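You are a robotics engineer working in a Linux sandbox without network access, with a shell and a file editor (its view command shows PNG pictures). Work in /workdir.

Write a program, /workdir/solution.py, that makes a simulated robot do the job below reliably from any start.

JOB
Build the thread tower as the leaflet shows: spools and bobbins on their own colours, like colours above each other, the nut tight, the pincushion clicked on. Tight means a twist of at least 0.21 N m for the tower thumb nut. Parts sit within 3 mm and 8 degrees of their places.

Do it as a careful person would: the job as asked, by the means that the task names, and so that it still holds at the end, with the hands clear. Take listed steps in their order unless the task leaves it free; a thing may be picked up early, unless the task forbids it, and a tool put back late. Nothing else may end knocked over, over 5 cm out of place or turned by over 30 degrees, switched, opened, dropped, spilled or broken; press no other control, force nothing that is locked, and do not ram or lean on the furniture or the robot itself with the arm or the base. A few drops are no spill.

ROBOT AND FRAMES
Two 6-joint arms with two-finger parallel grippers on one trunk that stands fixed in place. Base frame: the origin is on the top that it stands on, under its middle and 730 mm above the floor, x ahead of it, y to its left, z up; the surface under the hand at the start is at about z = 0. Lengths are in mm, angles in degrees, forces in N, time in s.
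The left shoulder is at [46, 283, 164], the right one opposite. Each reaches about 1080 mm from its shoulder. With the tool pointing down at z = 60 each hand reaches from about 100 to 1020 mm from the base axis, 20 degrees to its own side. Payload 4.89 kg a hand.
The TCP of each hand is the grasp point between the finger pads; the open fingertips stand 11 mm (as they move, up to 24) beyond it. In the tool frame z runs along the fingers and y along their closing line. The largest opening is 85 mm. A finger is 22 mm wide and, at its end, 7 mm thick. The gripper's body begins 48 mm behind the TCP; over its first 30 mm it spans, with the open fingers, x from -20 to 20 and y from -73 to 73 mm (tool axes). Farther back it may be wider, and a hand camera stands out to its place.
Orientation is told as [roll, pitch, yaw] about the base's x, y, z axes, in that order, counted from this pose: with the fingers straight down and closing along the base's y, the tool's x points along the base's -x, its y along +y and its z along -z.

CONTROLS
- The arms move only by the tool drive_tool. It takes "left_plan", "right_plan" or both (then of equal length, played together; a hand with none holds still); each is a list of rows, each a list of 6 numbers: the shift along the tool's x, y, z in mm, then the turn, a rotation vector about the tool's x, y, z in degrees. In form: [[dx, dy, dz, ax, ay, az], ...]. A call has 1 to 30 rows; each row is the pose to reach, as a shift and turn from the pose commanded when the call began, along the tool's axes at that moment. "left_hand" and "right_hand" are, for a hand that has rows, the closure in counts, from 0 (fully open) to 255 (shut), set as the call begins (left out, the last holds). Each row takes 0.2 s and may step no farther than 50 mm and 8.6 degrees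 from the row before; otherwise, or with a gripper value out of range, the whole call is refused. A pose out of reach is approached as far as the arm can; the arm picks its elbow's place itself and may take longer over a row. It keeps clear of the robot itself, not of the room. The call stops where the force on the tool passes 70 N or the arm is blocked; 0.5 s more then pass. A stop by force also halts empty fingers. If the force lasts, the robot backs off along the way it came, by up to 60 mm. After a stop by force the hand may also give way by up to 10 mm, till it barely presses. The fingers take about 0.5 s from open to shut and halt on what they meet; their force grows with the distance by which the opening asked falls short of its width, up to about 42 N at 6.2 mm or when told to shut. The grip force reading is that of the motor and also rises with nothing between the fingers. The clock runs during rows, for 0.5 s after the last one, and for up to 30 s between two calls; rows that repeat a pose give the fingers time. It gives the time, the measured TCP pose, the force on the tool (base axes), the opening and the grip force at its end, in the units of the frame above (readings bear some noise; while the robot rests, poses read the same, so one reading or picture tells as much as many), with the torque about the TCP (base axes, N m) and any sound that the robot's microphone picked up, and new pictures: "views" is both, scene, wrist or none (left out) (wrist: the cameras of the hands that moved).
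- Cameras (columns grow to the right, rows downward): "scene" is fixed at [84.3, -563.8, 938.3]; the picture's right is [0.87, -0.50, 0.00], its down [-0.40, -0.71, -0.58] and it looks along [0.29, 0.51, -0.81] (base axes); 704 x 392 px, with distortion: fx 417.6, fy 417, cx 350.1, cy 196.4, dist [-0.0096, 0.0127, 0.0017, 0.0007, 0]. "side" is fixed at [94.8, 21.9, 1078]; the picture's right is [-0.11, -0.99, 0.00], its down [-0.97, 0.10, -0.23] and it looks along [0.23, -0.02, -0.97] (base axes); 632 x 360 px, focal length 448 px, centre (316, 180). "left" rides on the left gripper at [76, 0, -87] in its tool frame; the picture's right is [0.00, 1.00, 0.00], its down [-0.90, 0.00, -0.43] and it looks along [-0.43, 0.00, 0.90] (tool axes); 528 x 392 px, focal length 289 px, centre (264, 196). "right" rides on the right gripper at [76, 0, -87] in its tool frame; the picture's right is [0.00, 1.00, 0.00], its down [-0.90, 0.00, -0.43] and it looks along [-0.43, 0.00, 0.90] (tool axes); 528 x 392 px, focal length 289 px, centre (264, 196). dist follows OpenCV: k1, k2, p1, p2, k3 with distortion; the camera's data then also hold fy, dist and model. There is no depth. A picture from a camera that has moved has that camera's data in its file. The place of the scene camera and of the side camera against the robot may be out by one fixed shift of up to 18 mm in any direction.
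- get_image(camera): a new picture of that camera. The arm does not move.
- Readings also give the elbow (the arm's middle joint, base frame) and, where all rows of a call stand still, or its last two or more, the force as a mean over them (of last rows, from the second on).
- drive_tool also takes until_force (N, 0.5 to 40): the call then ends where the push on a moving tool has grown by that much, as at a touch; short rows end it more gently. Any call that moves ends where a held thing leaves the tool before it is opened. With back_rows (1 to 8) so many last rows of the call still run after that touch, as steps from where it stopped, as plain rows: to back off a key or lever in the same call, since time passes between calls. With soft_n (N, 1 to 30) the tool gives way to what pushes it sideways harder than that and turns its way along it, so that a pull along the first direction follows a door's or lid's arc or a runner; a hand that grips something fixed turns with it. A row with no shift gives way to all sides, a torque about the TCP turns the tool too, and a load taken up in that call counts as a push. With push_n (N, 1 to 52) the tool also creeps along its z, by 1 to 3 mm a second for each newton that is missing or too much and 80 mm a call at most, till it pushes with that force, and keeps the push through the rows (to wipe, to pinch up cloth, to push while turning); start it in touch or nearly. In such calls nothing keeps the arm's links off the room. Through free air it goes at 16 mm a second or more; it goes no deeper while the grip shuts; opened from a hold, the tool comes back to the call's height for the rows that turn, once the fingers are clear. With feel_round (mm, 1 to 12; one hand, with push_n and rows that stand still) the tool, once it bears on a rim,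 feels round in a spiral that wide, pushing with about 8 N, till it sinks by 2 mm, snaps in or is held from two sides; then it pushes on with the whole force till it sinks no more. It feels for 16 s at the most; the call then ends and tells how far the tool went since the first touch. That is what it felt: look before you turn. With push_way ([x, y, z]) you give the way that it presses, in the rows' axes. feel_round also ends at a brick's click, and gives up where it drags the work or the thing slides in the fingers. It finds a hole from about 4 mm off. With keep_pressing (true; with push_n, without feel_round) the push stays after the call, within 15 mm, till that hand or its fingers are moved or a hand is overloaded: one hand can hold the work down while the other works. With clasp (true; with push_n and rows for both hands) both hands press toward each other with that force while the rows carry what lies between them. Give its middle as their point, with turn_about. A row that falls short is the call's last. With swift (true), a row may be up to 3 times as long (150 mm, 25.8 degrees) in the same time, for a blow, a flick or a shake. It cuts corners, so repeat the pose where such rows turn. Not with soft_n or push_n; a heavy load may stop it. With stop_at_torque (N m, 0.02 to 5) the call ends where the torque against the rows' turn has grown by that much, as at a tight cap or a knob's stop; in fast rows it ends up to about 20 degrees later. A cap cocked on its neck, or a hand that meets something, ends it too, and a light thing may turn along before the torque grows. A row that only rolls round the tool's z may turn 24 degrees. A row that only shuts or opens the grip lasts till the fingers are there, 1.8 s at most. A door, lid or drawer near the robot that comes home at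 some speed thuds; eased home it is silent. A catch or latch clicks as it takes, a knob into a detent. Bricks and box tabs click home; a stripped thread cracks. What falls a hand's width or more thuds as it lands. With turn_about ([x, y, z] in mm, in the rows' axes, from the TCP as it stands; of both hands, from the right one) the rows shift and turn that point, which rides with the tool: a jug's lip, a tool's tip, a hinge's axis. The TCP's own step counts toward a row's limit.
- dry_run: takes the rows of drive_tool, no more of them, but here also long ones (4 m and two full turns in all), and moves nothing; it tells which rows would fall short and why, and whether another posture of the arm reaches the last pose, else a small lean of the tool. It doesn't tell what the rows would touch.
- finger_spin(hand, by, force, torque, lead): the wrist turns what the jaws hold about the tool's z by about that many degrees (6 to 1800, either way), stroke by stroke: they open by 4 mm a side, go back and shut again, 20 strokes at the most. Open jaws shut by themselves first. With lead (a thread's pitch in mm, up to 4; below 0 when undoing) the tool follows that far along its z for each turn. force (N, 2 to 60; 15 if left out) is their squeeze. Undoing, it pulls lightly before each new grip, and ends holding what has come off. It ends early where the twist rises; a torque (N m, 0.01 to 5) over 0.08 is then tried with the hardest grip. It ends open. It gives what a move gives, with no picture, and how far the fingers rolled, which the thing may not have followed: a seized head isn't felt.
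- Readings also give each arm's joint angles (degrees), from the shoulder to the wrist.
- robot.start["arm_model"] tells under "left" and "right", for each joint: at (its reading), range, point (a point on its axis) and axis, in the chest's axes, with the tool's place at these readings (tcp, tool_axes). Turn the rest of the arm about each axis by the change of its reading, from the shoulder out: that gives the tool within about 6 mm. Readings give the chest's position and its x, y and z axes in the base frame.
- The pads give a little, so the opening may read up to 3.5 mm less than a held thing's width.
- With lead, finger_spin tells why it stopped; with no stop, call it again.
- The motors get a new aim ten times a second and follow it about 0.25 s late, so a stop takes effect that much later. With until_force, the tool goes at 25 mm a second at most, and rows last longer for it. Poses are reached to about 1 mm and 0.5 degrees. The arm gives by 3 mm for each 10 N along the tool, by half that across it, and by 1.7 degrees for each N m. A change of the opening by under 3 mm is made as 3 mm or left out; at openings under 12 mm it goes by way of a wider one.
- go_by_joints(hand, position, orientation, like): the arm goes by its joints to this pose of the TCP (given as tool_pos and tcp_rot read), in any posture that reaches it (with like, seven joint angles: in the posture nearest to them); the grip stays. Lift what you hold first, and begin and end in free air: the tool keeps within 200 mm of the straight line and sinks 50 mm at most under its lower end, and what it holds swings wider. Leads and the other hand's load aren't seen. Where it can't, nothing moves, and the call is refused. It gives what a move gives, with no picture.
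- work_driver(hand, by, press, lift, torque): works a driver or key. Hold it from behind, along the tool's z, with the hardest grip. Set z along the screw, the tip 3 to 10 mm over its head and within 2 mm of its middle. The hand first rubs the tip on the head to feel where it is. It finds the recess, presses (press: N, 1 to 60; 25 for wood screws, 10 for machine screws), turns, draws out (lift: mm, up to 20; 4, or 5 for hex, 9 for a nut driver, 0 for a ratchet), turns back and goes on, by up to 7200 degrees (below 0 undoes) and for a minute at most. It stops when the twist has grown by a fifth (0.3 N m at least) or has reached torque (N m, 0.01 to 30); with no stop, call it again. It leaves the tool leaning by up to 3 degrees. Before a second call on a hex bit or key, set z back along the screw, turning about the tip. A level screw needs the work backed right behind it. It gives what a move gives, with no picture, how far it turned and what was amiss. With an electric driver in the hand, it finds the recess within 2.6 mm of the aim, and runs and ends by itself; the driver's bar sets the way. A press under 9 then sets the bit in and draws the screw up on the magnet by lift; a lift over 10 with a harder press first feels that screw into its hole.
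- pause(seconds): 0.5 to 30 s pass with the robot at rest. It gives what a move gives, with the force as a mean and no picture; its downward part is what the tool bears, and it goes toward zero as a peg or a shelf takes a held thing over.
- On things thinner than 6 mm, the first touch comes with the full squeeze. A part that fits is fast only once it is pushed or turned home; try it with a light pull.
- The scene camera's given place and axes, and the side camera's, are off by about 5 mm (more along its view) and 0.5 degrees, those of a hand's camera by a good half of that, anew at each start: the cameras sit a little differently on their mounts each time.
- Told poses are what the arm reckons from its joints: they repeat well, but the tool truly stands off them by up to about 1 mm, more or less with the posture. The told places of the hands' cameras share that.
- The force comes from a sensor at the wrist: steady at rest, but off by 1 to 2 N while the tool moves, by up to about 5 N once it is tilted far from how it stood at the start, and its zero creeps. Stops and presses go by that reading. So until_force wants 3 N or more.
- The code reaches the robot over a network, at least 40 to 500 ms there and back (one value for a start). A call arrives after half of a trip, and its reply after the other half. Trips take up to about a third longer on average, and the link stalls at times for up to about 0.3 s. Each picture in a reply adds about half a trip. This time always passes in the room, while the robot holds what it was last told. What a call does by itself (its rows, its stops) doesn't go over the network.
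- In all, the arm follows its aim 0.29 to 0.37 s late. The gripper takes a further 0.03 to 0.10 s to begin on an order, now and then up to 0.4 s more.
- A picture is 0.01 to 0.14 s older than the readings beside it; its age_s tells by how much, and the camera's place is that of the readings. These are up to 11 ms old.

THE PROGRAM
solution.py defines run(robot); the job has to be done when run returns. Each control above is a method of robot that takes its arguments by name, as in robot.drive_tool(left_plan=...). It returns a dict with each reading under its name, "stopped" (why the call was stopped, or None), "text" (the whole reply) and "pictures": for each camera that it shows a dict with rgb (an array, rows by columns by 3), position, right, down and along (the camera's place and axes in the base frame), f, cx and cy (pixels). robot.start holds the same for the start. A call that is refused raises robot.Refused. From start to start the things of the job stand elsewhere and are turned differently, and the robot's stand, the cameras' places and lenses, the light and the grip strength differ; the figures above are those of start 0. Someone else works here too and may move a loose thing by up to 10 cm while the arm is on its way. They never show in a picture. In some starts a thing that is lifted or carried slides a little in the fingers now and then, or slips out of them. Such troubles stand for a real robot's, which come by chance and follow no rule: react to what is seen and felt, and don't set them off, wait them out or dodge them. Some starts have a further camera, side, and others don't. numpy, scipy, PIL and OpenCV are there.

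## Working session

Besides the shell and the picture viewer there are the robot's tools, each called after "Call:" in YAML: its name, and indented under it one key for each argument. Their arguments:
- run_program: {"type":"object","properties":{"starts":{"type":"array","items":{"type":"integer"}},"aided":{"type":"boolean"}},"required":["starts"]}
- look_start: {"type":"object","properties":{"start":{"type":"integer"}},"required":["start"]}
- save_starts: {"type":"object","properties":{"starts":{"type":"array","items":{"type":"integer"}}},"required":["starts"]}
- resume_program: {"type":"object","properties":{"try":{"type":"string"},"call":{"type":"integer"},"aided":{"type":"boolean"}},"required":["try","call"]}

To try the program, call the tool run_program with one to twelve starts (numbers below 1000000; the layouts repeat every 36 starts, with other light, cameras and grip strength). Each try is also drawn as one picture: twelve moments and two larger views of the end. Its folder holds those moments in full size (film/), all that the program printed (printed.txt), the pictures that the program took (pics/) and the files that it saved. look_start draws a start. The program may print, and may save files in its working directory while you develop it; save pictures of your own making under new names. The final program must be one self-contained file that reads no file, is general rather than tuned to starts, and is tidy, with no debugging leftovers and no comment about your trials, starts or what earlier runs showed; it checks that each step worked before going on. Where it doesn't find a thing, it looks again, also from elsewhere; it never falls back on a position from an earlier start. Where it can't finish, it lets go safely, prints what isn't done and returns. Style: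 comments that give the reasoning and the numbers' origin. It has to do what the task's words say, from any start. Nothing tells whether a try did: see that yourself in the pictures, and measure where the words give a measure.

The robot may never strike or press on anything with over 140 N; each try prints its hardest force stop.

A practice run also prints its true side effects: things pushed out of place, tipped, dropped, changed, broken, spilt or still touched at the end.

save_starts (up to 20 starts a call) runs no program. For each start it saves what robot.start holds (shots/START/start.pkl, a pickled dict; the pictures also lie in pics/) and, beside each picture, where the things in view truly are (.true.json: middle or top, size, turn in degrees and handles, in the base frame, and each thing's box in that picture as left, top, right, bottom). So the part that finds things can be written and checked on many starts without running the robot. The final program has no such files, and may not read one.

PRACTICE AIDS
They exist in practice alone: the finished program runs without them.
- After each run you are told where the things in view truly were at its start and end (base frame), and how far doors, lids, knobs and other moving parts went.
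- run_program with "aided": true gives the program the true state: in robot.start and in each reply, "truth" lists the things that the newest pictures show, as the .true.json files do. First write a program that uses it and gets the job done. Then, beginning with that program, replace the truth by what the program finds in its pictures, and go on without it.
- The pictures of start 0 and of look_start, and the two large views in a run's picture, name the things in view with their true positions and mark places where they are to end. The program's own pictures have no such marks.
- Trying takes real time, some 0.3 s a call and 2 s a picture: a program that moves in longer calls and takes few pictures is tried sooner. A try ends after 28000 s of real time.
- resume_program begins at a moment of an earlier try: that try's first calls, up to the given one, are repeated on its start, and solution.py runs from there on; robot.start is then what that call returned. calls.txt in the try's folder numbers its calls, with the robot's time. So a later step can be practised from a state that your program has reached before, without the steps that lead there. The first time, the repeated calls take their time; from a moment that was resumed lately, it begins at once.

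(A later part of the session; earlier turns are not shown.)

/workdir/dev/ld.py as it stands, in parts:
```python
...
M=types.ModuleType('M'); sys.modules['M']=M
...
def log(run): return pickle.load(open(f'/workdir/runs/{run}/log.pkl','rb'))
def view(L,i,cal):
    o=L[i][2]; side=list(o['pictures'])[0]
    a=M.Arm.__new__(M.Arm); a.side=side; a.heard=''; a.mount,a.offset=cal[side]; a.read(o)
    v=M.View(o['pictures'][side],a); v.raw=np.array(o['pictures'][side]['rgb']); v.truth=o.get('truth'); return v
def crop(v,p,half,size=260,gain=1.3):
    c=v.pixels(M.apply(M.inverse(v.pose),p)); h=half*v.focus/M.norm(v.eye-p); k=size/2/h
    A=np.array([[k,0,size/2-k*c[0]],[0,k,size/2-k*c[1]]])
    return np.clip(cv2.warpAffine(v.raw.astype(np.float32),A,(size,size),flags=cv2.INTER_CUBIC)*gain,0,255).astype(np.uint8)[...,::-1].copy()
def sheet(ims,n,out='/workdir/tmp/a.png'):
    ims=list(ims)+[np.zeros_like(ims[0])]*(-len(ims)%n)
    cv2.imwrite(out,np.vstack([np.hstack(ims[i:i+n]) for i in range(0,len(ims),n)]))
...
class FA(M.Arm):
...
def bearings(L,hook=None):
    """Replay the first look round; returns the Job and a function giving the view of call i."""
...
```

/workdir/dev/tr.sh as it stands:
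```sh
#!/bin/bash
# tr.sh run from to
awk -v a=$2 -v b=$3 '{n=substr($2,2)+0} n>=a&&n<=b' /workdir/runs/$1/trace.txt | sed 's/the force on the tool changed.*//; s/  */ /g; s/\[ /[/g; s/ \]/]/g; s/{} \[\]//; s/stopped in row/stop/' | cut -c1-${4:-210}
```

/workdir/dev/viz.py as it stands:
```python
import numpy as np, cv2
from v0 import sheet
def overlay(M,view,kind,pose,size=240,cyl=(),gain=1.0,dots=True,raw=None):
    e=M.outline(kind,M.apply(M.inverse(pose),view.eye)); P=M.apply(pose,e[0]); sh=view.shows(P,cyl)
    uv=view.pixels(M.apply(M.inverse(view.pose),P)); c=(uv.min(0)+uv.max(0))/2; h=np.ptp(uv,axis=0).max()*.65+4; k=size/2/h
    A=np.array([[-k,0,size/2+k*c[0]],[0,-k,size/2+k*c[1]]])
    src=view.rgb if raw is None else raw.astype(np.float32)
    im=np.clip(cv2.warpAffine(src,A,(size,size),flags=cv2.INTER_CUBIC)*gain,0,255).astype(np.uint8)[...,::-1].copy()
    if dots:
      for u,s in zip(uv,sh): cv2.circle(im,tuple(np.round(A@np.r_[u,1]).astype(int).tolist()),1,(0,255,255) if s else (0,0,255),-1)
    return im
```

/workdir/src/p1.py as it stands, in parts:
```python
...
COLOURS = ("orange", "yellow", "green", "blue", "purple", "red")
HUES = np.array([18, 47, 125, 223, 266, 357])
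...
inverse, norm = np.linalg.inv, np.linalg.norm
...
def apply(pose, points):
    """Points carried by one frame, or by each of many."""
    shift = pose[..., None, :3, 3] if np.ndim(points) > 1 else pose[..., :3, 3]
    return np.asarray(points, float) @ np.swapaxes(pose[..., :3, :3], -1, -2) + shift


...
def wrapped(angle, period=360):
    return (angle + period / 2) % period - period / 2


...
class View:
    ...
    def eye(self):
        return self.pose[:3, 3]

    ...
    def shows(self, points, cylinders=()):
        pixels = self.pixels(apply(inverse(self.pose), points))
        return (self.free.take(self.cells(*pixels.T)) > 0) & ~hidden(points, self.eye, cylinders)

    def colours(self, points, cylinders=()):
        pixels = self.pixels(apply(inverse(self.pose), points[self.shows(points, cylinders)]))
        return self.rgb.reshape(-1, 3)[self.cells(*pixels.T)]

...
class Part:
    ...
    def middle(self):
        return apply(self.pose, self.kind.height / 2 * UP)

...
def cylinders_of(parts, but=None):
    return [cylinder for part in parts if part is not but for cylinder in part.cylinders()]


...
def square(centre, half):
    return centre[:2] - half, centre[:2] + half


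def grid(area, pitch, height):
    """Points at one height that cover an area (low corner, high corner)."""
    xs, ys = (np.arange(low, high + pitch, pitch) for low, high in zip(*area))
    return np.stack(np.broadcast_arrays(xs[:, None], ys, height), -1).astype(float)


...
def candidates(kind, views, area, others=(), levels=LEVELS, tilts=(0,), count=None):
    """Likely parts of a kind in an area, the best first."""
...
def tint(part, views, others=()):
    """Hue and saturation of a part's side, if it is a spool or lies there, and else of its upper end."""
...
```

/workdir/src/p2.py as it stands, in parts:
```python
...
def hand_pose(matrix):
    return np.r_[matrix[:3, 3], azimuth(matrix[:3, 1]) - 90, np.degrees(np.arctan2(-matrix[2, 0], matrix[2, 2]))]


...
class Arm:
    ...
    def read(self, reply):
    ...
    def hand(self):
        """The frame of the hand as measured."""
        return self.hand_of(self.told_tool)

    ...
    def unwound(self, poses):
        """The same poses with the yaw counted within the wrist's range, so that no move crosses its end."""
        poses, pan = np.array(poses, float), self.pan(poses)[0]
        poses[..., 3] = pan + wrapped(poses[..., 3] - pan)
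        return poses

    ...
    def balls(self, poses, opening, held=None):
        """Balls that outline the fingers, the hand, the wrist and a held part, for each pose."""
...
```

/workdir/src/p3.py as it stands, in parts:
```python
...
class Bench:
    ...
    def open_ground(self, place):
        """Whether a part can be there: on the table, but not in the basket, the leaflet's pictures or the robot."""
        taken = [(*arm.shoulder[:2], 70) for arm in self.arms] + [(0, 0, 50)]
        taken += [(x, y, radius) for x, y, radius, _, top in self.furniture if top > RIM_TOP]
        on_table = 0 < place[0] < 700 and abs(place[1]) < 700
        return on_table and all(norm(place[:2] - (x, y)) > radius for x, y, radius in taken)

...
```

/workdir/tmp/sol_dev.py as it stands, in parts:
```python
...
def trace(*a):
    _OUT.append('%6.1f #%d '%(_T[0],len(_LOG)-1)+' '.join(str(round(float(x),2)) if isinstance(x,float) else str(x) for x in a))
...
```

```bash
cd /workdir && dev/tr.sh 038_start53 461 474 200; grep -B2 "TROUBLE the right" runs/038_start53/trace.txt | grep -v "^--" | sed 's/  */ /g; s/\[ /[/g; s/ \]/]/g' | grep -v TROUBLE | cut -c1-150; cat > dev/t16.py <<'E'
from ld import *
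ims=[]
def pic(L,i):
    while not (isinstance(L[i][2],dict) and L[i][2].get('pictures')): i-=1
    return i
L=log('038_start49'); J,V=bearings(L)
I=[i for i in range(540,555) if isinstance(L[i][2],dict) and L[i][2].get('pictures')][-3:]
ims+=[crop(V(i),np.array([231,-383,18.]),30,300) for i in I]
L=log('038_start53'); J,V=bearings(L)
ims+=[crop(V(462),np.array([220,-322,18.]),30,300)]
v=V(469); ims+=[crop(v,v.arm.hand[:3,3],40,300)]
I=[i for i in range(472,500) if isinstance(L[i][2],dict) and L[i][2].get('pictures')][:3]
ims+=[crop(V(i),np.array([303,27,110.]),120,300) for i in I]
I=[i for i in range(len(L)-5,len(L)) if isinstance(L[i][2],dict) and L[i][2].get('pictures')]
ims+=[crop(V(i),np.array([303,27,110.]),120,300) for i in I]
sheet(ims,5)
E
cd dev; python3 t16.py
```

```text
 897.2 #461 drive r [220.01 -322.1 76.84 20. 35.] 12 miss [-0.42 -0.26 0.16] F [-0.7, 0.0, 0.8] w 30.8 {'right_hand': 163} []
 897.2 #461 grasp thimble 27.05 [220.01 -322.1 26.14 20. 35.] 17.0 90.0 35 tilt 0
 898.3 #462 drive r [220.11 -322.16 76.73 20.01 35.03] 1 miss [-0.23 -0.17 0.03] F [-0.6, 0.0, 0.7] w 30.8 {'views': 'wrist'} []
 898.3 #462 hover thimble True [0.62 -0.91 0.] 0.0 q 0.50 shown 1.00
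 901.5 #463 drive r [220.63 -323.01 26.14 20. 35.] 11 miss [-0.51 0.38 -0.27] F [-1.1, 0.3, 0.9] w 30.8 {'until_force': 8} []
 902.5 #464 drive r [220.75 -322.85 26.12 20.02 35.] 1 miss [-0.46 0.34 -0.26] F [-1.0, 0.2, 0.9] w 16.5 {'right_hand': 255} []
 905.1 #466 drive r [220.87 -322.72 192.11 20.04 35.] 6 miss [0.04 0.01 0.2] F [-1.3, 0.1, 0.0] w 16.5 
 908.2 #467 drive r [302.03 -12.26 192.11 89.97 35.] 11 miss [0.45 -1.06 -0.25] F [0.3, -0.8, 0.5] w 16.5 
 909.2 #468 drive r [302.03 -12.26 191.57 89.97 35.] 1 miss [0.53 -0.97 0.5] F [0.3, -0.7, 0.7] w 16.5 
 910.3 #469 drive r [302.32 -12.47 191.54 89.91 34.97] 1 miss [0.37 -0.67 0.35] F [0.2, -0.8, 0.6] w 16.5 {'views': 'wrist'} []
 910.3 #469 hold thimble [-1.37 0.24 0.] [0. 0. 0.] q 0.44 shown 0.97 
 910.3 #469 hold thimble [0.62 0.02 7.25] [-0. -11.91 0.] q 0.65 shown 0.71 
 910.3 #469 tower [0.84 -0.51 0.1] -1.18 q 0.68 shown 0.10 
 910.3 #469 storey base [0. 0. 0.] -0.03 q 0.77 shown 0.11 
 910.3 #469 storey bobbin tier [0. 0. 0.] 0.74 q 0.83 shown 0.07 
 910.3 #469 storey thimble tier [0. 0. 0.] 0.61 q 0.42 shown 0.12 
 911.7 #470 drive r [302.12 -13.24 176.29 89.99 46.91] 2 miss [1.49 0.02 -1.5] F [0.6, -1.7, 7.1] w 16.5 
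 913.0 #471 drive r [302.11 -13.22 155.29 89.96 46.94] 6 miss [16.55 -0.09 -15.27] F [0.2, -1.1, 0.5] w 0.0 {'until_force': 4} ['stop 2 (right hand): 
 913.0 #471 TROUBLE the thimble slipped out of the fingers
 914.3 #473 drive r [302.19 -13.4 191. 89.87 47.2] 1 miss [0.34 0.01 -0.58] F [0.2, -1.1, 0.2] w 0.0 
 919.1 #474 drive r [282.05 21.48 220.5 -60. 0.] 20 miss [-0.48 -0.33 -0.4] F [0.5, 0.0, -1.0] w 85.2 {'right_hand': 0} []
1318.0 #680 drive r [571.83 -483.04 235.82 3.56 15.41] 17 miss [-0.06 0.23 -0.54] F [-1.2, 0.6, -0.2] w 85.2 {} []
1320.9 #681 drive r [654.82 -556.77 235.77 -120. 30.] 16 miss [27.78 -73.52 14.5] F [-0.8, 0.5, -0.2] w 85.2 {} ['the right forearm leant on something
1366.5 #706 drive r [559.21 -474.02 233.75 26.13 10.32] 14 miss [-0.38 0.44 -0.11] F [-0.9, 0.6, 0.0] w 85.2 {} ['stops so far: 1']
1369.3 #707 drive r [627.07 -538.6 233.66 -75. 20.] 13 miss [26.02 -13.31 8.45] F [-0.8, 0.9, -0.5] w 85.2 {} ['the right forearm leant on something, 
1383.0 #717 drive r [605.46 -557.62 220.56 89.94 -0.03] 1 miss [0.08 0.56 -0.04] F [-0.3, 0.5, -0.4] w 85.2 {'views': 'wrist'} ['stops so far: 2']
1392.8 #719 drive r [448.24 -686.61 125.12 -30. 0.] 15 miss [-53.68 150.75 -75.38] F [-0.1, 0.5, -0.1] w 85.2 {} ['the right forearm leant on somethin
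1399.2 #723 drive r [550.05 -547.98 220.33 -59.97 0.] 1 miss [-0.08 -0.1 0.33] F [0.1, 0.2, -0.6] w 85.2 {'views': 'wrist'} ['hardest press of base, t
1403.3 #725 drive r [535.32 -603.01 220.5 30. 0.] 12 miss [-15.6 22.07 1.2] F [-0.5, 0.5, -0.3] w 85.2 {} ['the right forearm leant on something, up t
1412.8 #731 drive r [497.51 -575.98 220.41 -0.03 -0.06] 1 miss [-0.2 0.18 0.21] F [0.1, 0.9, -0.2] w 85.2 {'views': 'wrist'} ['hardest press of base, 
1415.4 #733 drive r [537.78 -616.31 220.5 90. 0.] 12 miss [-22.01 20.68 -0.1] F [-0.2, 0.8, -0.7] w 85.2 {} ['the right forearm leant on something, up
1419.5 #736 drive r [482.06 -574.27 220.4 -30.1 0.] 1 miss [-0.06 -0.23 0.2] F [0.1, 0.4, -0.3] w 85.2 {'views': 'wrist'} ['hardest press of base, tru
1422.2 #738 drive r [496.99 -629.16 220.5 60. 0.] 12 miss [-19.93 19.8 0.5] F [-0.3, 0.6, -0.9] w 85.2 {} ['the right forearm leant on something, up t
1426.5 #741 drive r [469.64 -567. 220.45 -60.05 -0.05] 1 miss [0.01 -0.03 0.05] F [-0.2, 0.3, -0.2] w 85.2 {'views': 'wrist'} ['hardest press of base,
1430.8 #743 drive r [454.92 -622.12 220.5 30. 0.] 12 miss [-13.33 18.53 0.5] F [0.0, 0.2, -0.3] w 85.2 {} ['the right forearm leant on something, up t
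1440.4 #749 drive r [416.71 -599.38 220.59 -0.09 -0.09] 1 miss [0.39 -0.02 -0.21] F [0.5, 0.3, -0.4] w 85.2 {'views': 'wrist'} ['hardest press of base
1444.0 #751 drive r [457.19 -639.67 220.5 90. 0.] 12 miss [-22.17 19.29 3.1] F [0.1, 0.0, 0.0] w 85.2 {} ['the right forearm leant on something, up to
1450.1 #755 drive r [403.86 -599.23 220.76 -29.9 0.37] 1 miss [-0.14 -0.3 -0.54] F [0.0, 0.3, -0.1] w 85.2 {'views': 'wrist'} ['hardest press of base,
1453.8 #757 drive r [418.65 -654.18 220.5 60. 0.] 12 miss [-11.67 27.35 4.7] F [-0.5, 0.4, -1.8] w 85.2 {} ['the right forearm leant on something, up 
1455.3 #759 drive r [381.37 -597.62 220.5 -60. 0.] 15 miss [-36.09 0.56 4.8] F [-0.2, 0.3, 0.1] w 85.2 {'until_force': 12} ['hardest press of base, tr
1461.0 #762 drive r [399.76 -589.38 220.4 -90.05 0.1] 1 miss [-0.2 0.14 0.1] F [-0.3, -0.2, 0.1] w 85.2 {'views': 'wrist'} ['hardest press of base, tr
1464.6 #764 drive r [359.37 -629.59 220.5 0. 0.] 12 miss [1.47 2.49 -0.2] F [-6.6, 12.5, 1.7] w 83.5 {} ['hardest press of base, trunk or arm so far: 
1468.5 #767 drive r [324.29 -608.81 220.53 -29.91 -0.03] 1 miss [-0.54 0.08 -0.07] F [0.2, 0.1, -0.3] w 85.2 {'views': 'wrist'} ['hardest press of bas
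1471.7 #769 drive r [338.81 -663.76 220.5 60. 0.] 12 miss [-14.76 19.16 -1.3] F [-0.2, 0.7, -0.2] w 80.0 {} ['hardest press of base, trunk or arm so f
1473.2 #771 drive r [310.09 -608.29 220.5 -60. 0.] 14 miss [-36.44 1.49 -1.2] F [0.5, 1.6, 0.1] w 85.2 {'until_force': 12, 'right_hand': 0} ['hardest 
MORE ['thimble']
MORE ['thimble']
```

View /workdir/tmp/a.png

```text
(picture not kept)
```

```bash
cd /workdir && cat > dev/t17.py <<'E'
import re,glob,numpy as np,collections
np.set_printoptions(precision=1,suppress=True)
Q=collections.defaultdict(list)
for f in sorted(glob.glob('/workdir/runs/0[23]*/trace.txt')):
    L=open(f).read().split('\n'); lean=None
    for i,l in enumerate(L):
        m=re.search(r'grasp .*\[(.*)\]',l)
        if m: lean=m.group(1).split()[-1]
        a=re.search(r'#(\d+) hold (.*?) \[(.*?)\] \[(.*?)\] q (\S+) shown (\S+)(.*)',l); b=re.search(r'hold (.*?) \[(.*?)\] \[(.*?)\] q (\S+) shown (\S+)',L[i+1]) if a else None
        if a and b:
            qa,qb=float(a.group(5)),float(b.group(4)); k=a.group(2).split()[-1]; Q[k].append((qa,qb,float(lean)))
            if qb>qa+0.12: print(f.split('/')[3],a.group(1),k,'lean',lean,'stay',np.array(a.group(3).split(),float),qa,'slid',np.array(b.group(2).split(),float),round(float(b.group(3).split()[1])),qb,a.group(7)[:40],[x.split(' ',2)[2][:30] for x in map(str.strip,L[i+2:i+14]) if re.search('thread|TROUB|felt',x)][:2])
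for k,v in Q.items(): v=np.array(v); print(k,len(v),np.percentile(v[:,0],[0,5,50]).round(2).tolist())
v=np.array(Q['thimble'])
for l in np.unique(v[:,2]): print(l,(v[:,2]==l).sum(),v[v[:,2]==l,:2].mean(0).round(2).tolist())
E
python3 dev/t17.py
```

```text
030_start11 62 spool lean 0. stay [-0.2 -0.1  0. ] 0.7 slid [ 0.   0.  -1.4] -1 0.83  TRUE [ 0.8 -2.1 -1.8] tilt 0 ['thread 1.8']
030_start8 330 nut lean 45. stay [-0.5 -0.1  0. ] 0.71 slid [-0.4 -0.1 -0.1] -1 0.85   ['thread 0.27']
031_start36 201 tier lean -30. stay [0.9 0.5 0. ] 0.56 slid [-0.2  0.8  0.9] 0 0.7   ['thread -0.01']
031_start39 378 bobbin lean 35. stay [ 0.1 -0.4  0. ] 0.73 slid [-1.1 -0.3  3. ] 12 0.88   ['thread -0.8']
031_start39 542 pincushion lean 0. stay [0.7 1.4 0. ] 0.17 slid [ 0.3 -0.5  6.4] -1 0.66   ['thread 6.86']
031_start41 229 bobbin lean 35. stay [-0.8  0.5  0. ] 0.57 slid [-1.3  0.6  1.8] 4 0.77   ['thread -0.59']
031_start45 187 tier lean 30. stay [-0.4 -1.   0. ] 0.76 slid [-0.5 -1.2  1.8] 0 0.9   ['thread 68.21', 'thread -0.39']
031_start45 384 thimble lean 20. stay [-0.9  0.1  0. ] 0.62 slid [-1.8  0.1 -2. ] 1 0.75   ['thread 10.12', 'felt [-1.99 -1.76  0.37]']
035_start38 555 column lean 0. stay [-0.5 -1.5  0. ] 0.69 slid [ 0.4 -1.5 -0.8] -1 0.83  TRUE [ 0.8 -0.   0.1] tilt 0 ['thread 41.71', 'thread -0.29']
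035_start41 260 bobbin lean 35. stay [-0.7  0.6  0. ] 0.53 slid [-1.2  0.5 -0.8] 7 0.69  TRUE [-0.7 -0.5 -0.2] tilt 0 ['thread 0.61']
036_start46 463 bobbin lean 35. stay [-0.3  0.1  0. ] 0.67 slid [-0.9  0.1  1.3] 6 0.83  TRUE [-0.6  0.9  0.3] tilt 0 ['thread 0.92']
036_start48 506 bobbin lean 30. stay [-0.5  1.   0. ] 0.63 slid [-2.9  0.3  9.4] 13 0.76  TRUE [ 1.6 -0.4 -0.2] tilt 0 ['thread 1.0']
037_start48 410 column lean 35. stay [0.2 0.3 0. ] 0.35 slid [-0.8  0.9  0.7] 5 0.75  TRUE [ 0.7  1.8 -0.1] tilt 0 ['thread 43.06', 'thread 22.01']
037_start48 459 tier lean 0. stay [-1.3  1.4  0. ] 0.62 slid [-2.1  1.1  1.2] 1 0.76   ['thread 6.6']
037_start50 62 spool lean 0. stay [ 0.  -0.1  0. ] 0.71 slid [-0.1 -0.1 -0. ] -1 0.86  TRUE [ 1.3  0.8 -0.4] tilt 0 ['thread -0.2']
038_start43 61 spool lean 0. stay [-0.3 -0.2  0. ] 0.38 slid [-0.5 -0.2 -5.2] -1 0.87   ['thread 0.52']
038_start43 126 spool lean 0. stay [-0.7 -0.4  0. ] 0.35 slid [-1.2 -0.4 -4.6] -1 0.81   ['thread 0.9']
038_start44 230 bobbin lean 40. stay [0.4 0.7 0. ] 0.64 slid [ 0.9  0.7 -5. ] -6 0.77   ['thread 0.51']
038_start44 292 bobbin lean 35. stay [-0.   0.5  0. ] 0.62 slid [-0.4  0.5  0.2] 4 0.78   ['thread 0.6']
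038_start46 293 bobbin lean 35. stay [0. 0. 0.] 0.61 slid [-0.8 -0.   1.6] 9 0.84   ['thread 14.4', 'thread 3.9']
038_start47 473 thimble lean 40. stay [0.3 1.4 0. ] 0.66 slid [ 0.6  1.4 -1.6] -2 0.91   ['thread -1.4']
038_start49 212 tier lean 30. stay [-0.3 -0.1  0. ] 0.39 slid [-2.4 -1.1  0.7] 0 0.87   ['thread 0.74']
038_start50 155 column lean -35. stay [ 0.5 -0.   0. ] 0.64 slid [ 3.6 -0.1 -2.1] 2 0.79   ['thread -0.06']
038_start50 431 thimble lean 40. stay [ 0.8 -0.2  0. ] 0.64 slid [ 1.2 -0.4  5.8] 0 0.83   ['thread 0.07']
038_start51 539 thimble lean 20. stay [ 0.1 -0.3  0. ] 0.48 slid [-0.3 -0.3 -3.6] 2 0.68   ['thread -2.92']
038_start53 254 bobbin lean 35. stay [-0.1 -0.5  0. ] 0.51 slid [-0.8 -0.1 -1.6] 11 0.7   ['thread 1.0']
038_start53 469 thimble lean 35. stay [-1.4  0.2  0. ] 0.44 slid [0.6 0.  7.2] -12 0.65   ['TROUBLE the thimble slipped ou']
038_start54 288 bobbin lean 40. stay [0.2 0.7 0. ] 0.64 slid [ 0.5  0.6 -0.8] -5 0.84   ['thread 0.97']
038_start54 481 thimble lean -30. stay [-1.8  0.8  0. ] 0.47 slid [-0.6  0.6 -1.2] 8 0.63   ['thread 7.61']
038_start55 208 bobbin lean 0. stay [-0.6 -0.5  0. ] 0.82 slid [ 0.6 -0.5 -1.4] -1 0.95   ['thread 1.0']
038_start55 390 nut lean 35. stay [-0.8  0.5  0. ] 0.69 slid [-1.2  0.5  0.5] 4 0.83   ['thread 0.41']
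038_start55 471 thimble lean 30. stay [0.4 0.7 0. ] 0.6 slid [ 1.3  0.6 -2.3] -2 0.73   ['thread 0.29']
spool 204 [0.35, 0.71, 0.78]
column 69 [0.35, 0.63, 0.72]
tier 69 [0.23, 0.49, 0.69]
bobbin 204 [0.51, 0.68, 0.83]
nut 34 [0.57, 0.59, 0.82]
thimble 63 [0.44, 0.54, 0.7]
pincushion 27 [0.17, 0.62, 0.72]
-35.0 3 [0.75, 0.78]
-30.0 1 [0.47, 0.63]
-10.0 2 [0.76, 0.63]
0.0 33 [0.71, 0.67]
10.0 7 [0.71, 0.61]
20.0 5 [0.57, 0.67]
30.0 3 [0.63, 0.64]
35.0 3 [0.67, 0.66]
40.0 6 [0.78, 0.71]
```

```bash
cd /workdir && cat > dev/t18.py <<'E'
from ld import *
# where the arm was when it was blocked
L=log('038_start53'); a=FA('right',L[0][2])
for i,(n,k,o) in enumerate(L):
    if i>670 and n=='drive_tool' and o['stopped']:
        a.read(o); P=a.unwound(M.hand_pose(a.hand))[None]; b=a.balls(P,85)[0]; j=(b[:,1]-b[:,3]).argmin(); print(i,P[0].round(),b[j].round(),round(b[j,1]-b[j,3]),o['right_elbow'])
# top-down mosaics from the hand cameras
ims=[]
for r in ('038_start47','038_start48','038_start53'):
    L=log(r); cal={s:(np.eye(4),np.zeros(3)) for s in ('left','right')}
    G=M.grid((np.array([-100,-900]),np.array([900,900])),4,0); P=G.reshape(-1,3); im=np.zeros((len(P),3)); best=np.full(len(P),1e9)
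    for i,(n,k,o) in enumerate(L):
        if isinstance(o,dict) and o.get('pictures') and (i<70 or i>640):
            v=view(L,i,cal); s=v.shows(P)&(M.apply(M.inverse(v.pose),P)[:,2]>50); d=M.norm(P[:,:2]-v.eye[:2],axis=1)/v.eye[2]; s&=d<best; im[s]=v.colours(P[s]); best[s]=d[s]
    im=im.reshape(G.shape).astype(np.uint8)[::-1,::-1,::-1].copy()
    for x in (0,700,750): cv2.line(im,(0,(900-x)//4),(450,(900-x)//4),(0,255,255),1)
    for y in (-700,0,700): cv2.line(im,((900-y)//4,0),((900-y)//4,250),(0,255,255),1)
    ims.append(cv2.resize(im,None,fx=1.6,fy=1.6))
sheet(ims,2)
E
cd dev; python3 t18.py
```

```text
681 [ 601. -495.  236.  -40.   20.] [ 527. -634.  508.   60.] -694 [177.9, -467.0, 570.1]
707 [ 606. -517.  234.  -43.   17.] [ 514. -644.  505.   60.] -704 [171.0, -467.0, 571.9]
719 [ 570. -583.  201.   62.   -0.] [ 414. -644.  455.   60.] -704 [104.0, -440.1, 586.1]
725 [ 538. -576.  219.   13.    0.] [ 381. -632.  473.   60.] -692 [72.9, -420.2, 589.1]
733 [ 517. -594.  221.   47.   -0.] [ 357. -642.  475.   60.] -702 [61.1, -412.1, 589.0]
738 [ 490. -602.  220.   20.   -0.] [ 327. -641.  474.   60.] -701 [43.1, -396.9, 588.1]
743 [ 457. -599.  220.   20.    0.] [ 294. -631.  474.   60.] -691 [19.0, -374.0, 585.1]
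751 [ 439. -619.  218.   75.    7.] [ 421. -683.  336.   32.] -715 [-7.1, -346.0, 576.9]
757 [ 402. -633.  216.   50.    6.] [ 357. -685.  332.   32.] -717 [-21.1, -317.9, 567.9]
759 [ 400. -630.  216.   48.    4.] [ 352. -683.  330.   32.] -715 [-5.1, -335.8, 575.9]
769 [ 330. -643.  222.   38.    3.] [ 271. -689.  335.   32.] -721 [-29.1, -247.0, 542.0]
771 [ 330. -640.  222.   39.    2.] [ 271. -688.  334.   32.] -720 [-23.1, -255.0, 547.0]
773 [ 331. -638.  223.   36.    2.] [ 270. -682.  335.   32.] -714 [-22.8, -262.1, 550.2]
```

View /workdir/tmp/a.png

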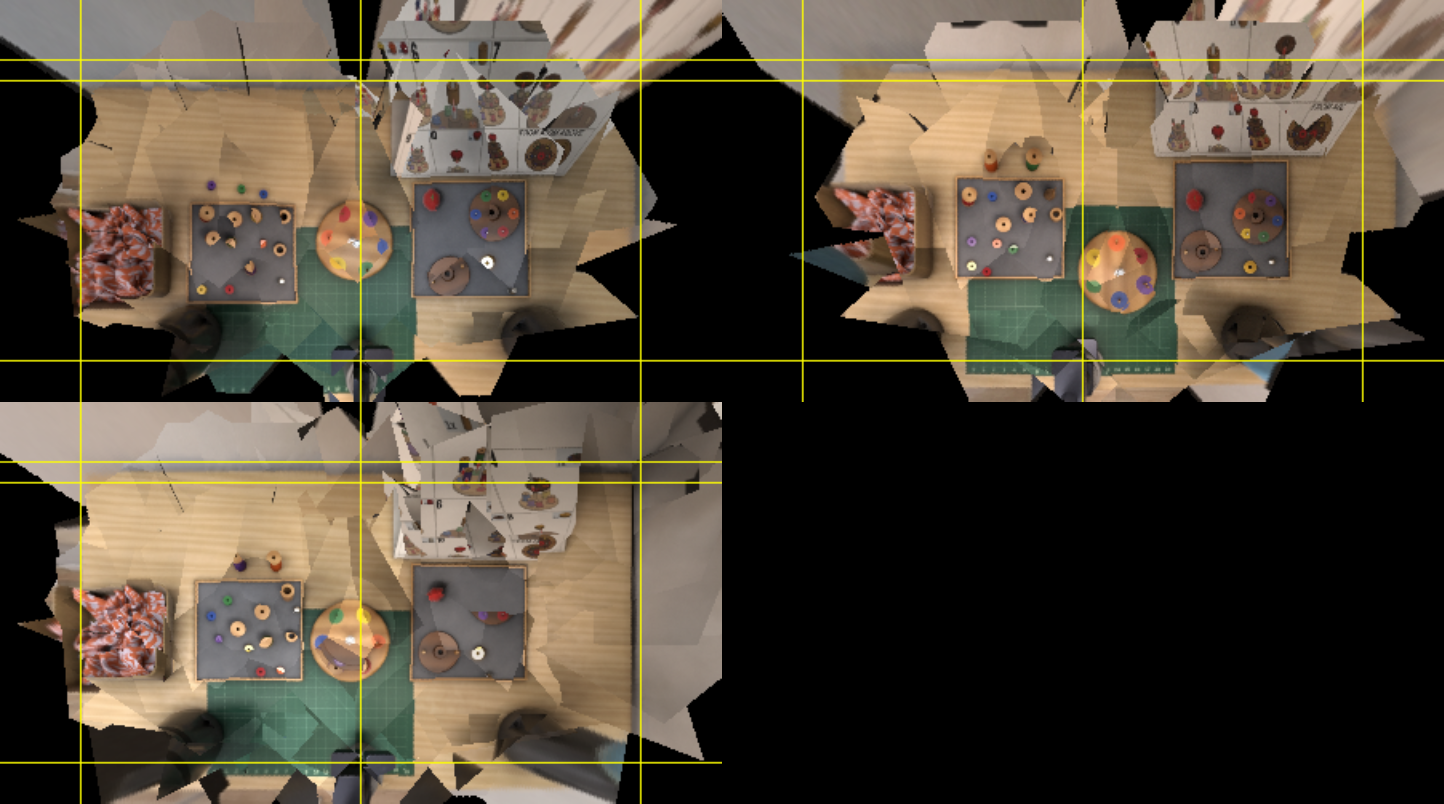

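```bash
cd /workdir && nproc && cat > dev/t19.py <<'E'
from ld import *
import glob,multiprocessing as mp,re
def one(r):
    L=log(r); out={'r':r,'tray':{},'parts':[],'th':[]}; S={}
    def hook(J):
        adm=J.admit
        def admit(part,views): S[J.active]=views; return adm(part,views)
        J.admit=admit
    J,V=bearings(L,hook)
    for a,views in S.items():
        if a not in J.trays: continue
        lo,hi=J.trays[a]; P=M.grid((lo+10,hi-20),8,7).reshape(-1,3)
        g=np.median(np.vstack([v.colours(P,M.cylinders_of(J.parts)) for v in views]),0); out['tray'][a.side]=g
        others=[p for p in J.parts if p.kind is not M.THIMBLE]
        y=J.middle+275*a.sign; area=M.square(np.array([350,y]),np.array([250,220]))
        C=[c for c in M.candidates(M.THIMBLE,views,area,others,[J.ground],count=12) if J.open_ground(c.middle) and c.shown>1.2]
        mine=[p for p in J.loose if p.colour is not None and a.side=='left']
        t0=[M.tint(p,views,J.parts) for p in mine]; c0=[M.tint(c,views,others)[1] for c in C]
        for v in views: v.rgb=(v.rgb*g.mean()/g).astype(np.float32)
        out['parts']+=[(p.colour,p.kind.name,*t,*M.tint(p,views,J.parts)) for p,t in zip(mine,t0)]
        out['th']+=[(a.side[0],c.middle.round(),c.quality,s,M.tint(c,views,others)[1]) for c,s in zip(C,c0)]
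    return out
R=[r.split('/')[-1] for p in ('031','038') for r in sorted(glob.glob(f'/workdir/runs/{p}_*'))]
with mp.Pool(4) as p: O=p.map(one,R)
for o in O:
    print(o['r'],{k[0]:(v/v[1]).round(2).tolist().__repr__()[:0]+'%.2f/%.2f'%(v[0]/v[1],v[2]/v[1]) for k,v in o['tray'].items()},' | '.join('%s q%.2f s%.2f>%.2f'%(t[0],*t[2:]) for t in sorted(o['th'],key=lambda t:-t[2])[:4]))
A=[p for o in O for p in o['parts']]
for c in range(6):
    a=np.array([p[2:] for p in A if p[0]==c]); print(M.COLOURS[c],[np.percentile(M.wrapped(a[:,k]-M.HUES[c]),[0,50,100]) for k in (0,2)],a[:,1].min().round(2),a[:,3].min().round(2))
E
cd dev; OMP_NUM_THREADS=1 timeout 560 python3 t19.py
```

```text
2
MORE ['thimble']
MORE ['spool', 'long column', 'short column', 'bobbin', 'thimble']
MORE []
MORE ['spool', 'long column', 'short column', 'bobbin', 'thimble']
MORE ['thimble']
031_start36 {'r': '0.99/1.01'} r q0.68 s0.10>0.12 | r q0.32 s0.39>0.41 | r q0.31 s0.31>0.31 | r q0.30 s0.27>0.27
031_start37 {'r': '0.99/1.01', 'l': '0.94/1.05'} l q0.66 s0.04>0.10 | r q0.64 s0.10>0.12 | r q0.36 s0.34>0.35 | l q0.33 s0.38>0.34
031_start38 {'r': '1.04/1.04', 'l': '1.02/1.05'} l q0.76 s0.10>0.13 | r q0.60 s0.13>0.13 | l q0.40 s0.31>0.32 | l q0.36 s0.50>0.51
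031_start39 {'r': '0.95/1.10', 'l': '0.95/1.09'} l q0.72 s0.04>0.14 | r q0.62 s0.04>0.15 | l q0.40 s0.56>0.50 | l q0.35 s0.27>0.36
031_start40 {'r': '1.04/0.97', 'l': '0.99/0.98'} l q0.77 s0.09>0.08 | r q0.61 s0.17>0.11 | l q0.38 s0.29>0.29 | l q0.34 s0.49>0.48
031_start41 {'r': '0.96/1.03', 'l': '0.97/1.03'} l q0.61 s0.11>0.16 | r q0.59 s0.08>0.13 | l q0.37 s0.35>0.33 | r q0.36 s0.44>0.47
031_start42 {'r': '0.96/1.10', 'l': '0.98/1.09'} l q0.69 s0.03>0.12 | r q0.60 s0.03>0.14 | l q0.38 s0.29>0.37 | l q0.37 s0.35>0.34
031_start45 {'r': '0.99/1.02'} r q0.59 s0.09>0.12 | r q0.35 s0.33>0.35 | r q0.34 s0.40>0.42 | r q0.33 s0.32>0.35
038_start43 {'r': '0.96/1.09', 'l': '0.92/1.13'} l q0.68 s0.08>0.12 | r q0.60 s0.03>0.13 | l q0.34 s0.21>0.36 | l q0.34 s0.21>0.36
038_start44 {'r': '1.02/0.98', 'l': '1.00/0.99'} r q0.64 s0.13>0.10 | l q0.63 s0.09>0.08 | l q0.45 s0.50>0.50 | l q0.40 s0.33>0.33
038_start46 {'r': '0.94/1.06', 'l': '0.99/1.02'} r q0.71 s0.05>0.14 | l q0.59 s0.15>0.17 | l q0.36 s0.34>0.33 | l q0.34 s0.34>0.36
038_start47 {'r': '0.99/1.06'} r q0.71 s0.11>0.17 | r q0.44 s0.26>0.31 | r q0.34 s0.51>0.49 | r q0.32 s0.44>0.48
038_start48 {'r': '1.06/0.99', 'l': '1.07/0.99'} r q0.71 s0.24>0.19 | l q0.63 s0.15>0.08 | l q0.38 s0.41>0.40 | r q0.37 s0.38>0.39
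038_start49 {'r': '1.48/0.78', 'l': '0.98/1.02'} l q0.69 s0.11>0.15 | r q0.67 s0.54>0.15 | l q0.41 s0.41>0.42 | l q0.38 s0.34>0.32
038_start50 {'r': '1.01/0.97', 'l': '1.01/1.03'} r q0.66 s0.15>0.12 | l q0.59 s0.16>0.18 | l q0.40 s0.36>0.37 | l q0.36 s0.35>0.37
038_start51 {'r': '1.00/1.05', 'l': '0.96/1.08'} r q0.70 s0.16>0.20 | l q0.50 s0.09>0.19 | r q0.45 s0.28>0.28 | l q0.39 s0.36>0.34
038_start52 {'r': '1.01/1.06', 'l': '1.02/1.10'} l q0.68 s0.06>0.12 | r q0.56 s0.10>0.14 | l q0.37 s0.30>0.32 | l q0.32 s0.24>0.25
038_start53 {'r': '1.04/0.99', 'l': '1.01/1.03'} r q0.68 s0.19>0.15 | l q0.47 s0.25>0.26 | l q0.38 s0.32>0.33 | l q0.35 s0.31>0.32
038_start54 {'r': '1.00/1.03', 'l': '0.92/1.06'} r q0.71 s0.13>0.16 | l q0.49 s0.06>0.15 | l q0.36 s0.24>0.34 | l q0.35 s0.26>0.36
038_start55 {'r': '1.00/1.04', 'l': '1.03/1.01'} l q0.73 s0.13>0.10 | r q0.71 s0.11>0.14 | l q0.38 s0.38>0.36 | l q0.33 s0.37>0.35
orange [array([-1.63,  0.21,  2.48]), array([-1.63,  0.26,  1.03])] 0.4 0.51
yellow [array([-4.65,  0.22,  5.58]), array([-3.49, -0.55,  2.09])] 0.3 0.38
green [array([-17.72,  -0.48,  11.11]), array([-13.15,  -3.66,   0.77])] 0.29 0.24
blue [array([-2.49,  0.2 ,  4.31]), array([-1.92, -0.68,  1.35])] 0.34 0.29
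purple [array([-8.71,  1.35, 11.07]), array([0.4 , 4.25, 8.57])] 0.29 0.26
red [array([-4.4 ,  0.1 ,  2.34]), array([-0.61,  1.22,  2.4 ])] 0.32 0.34
```

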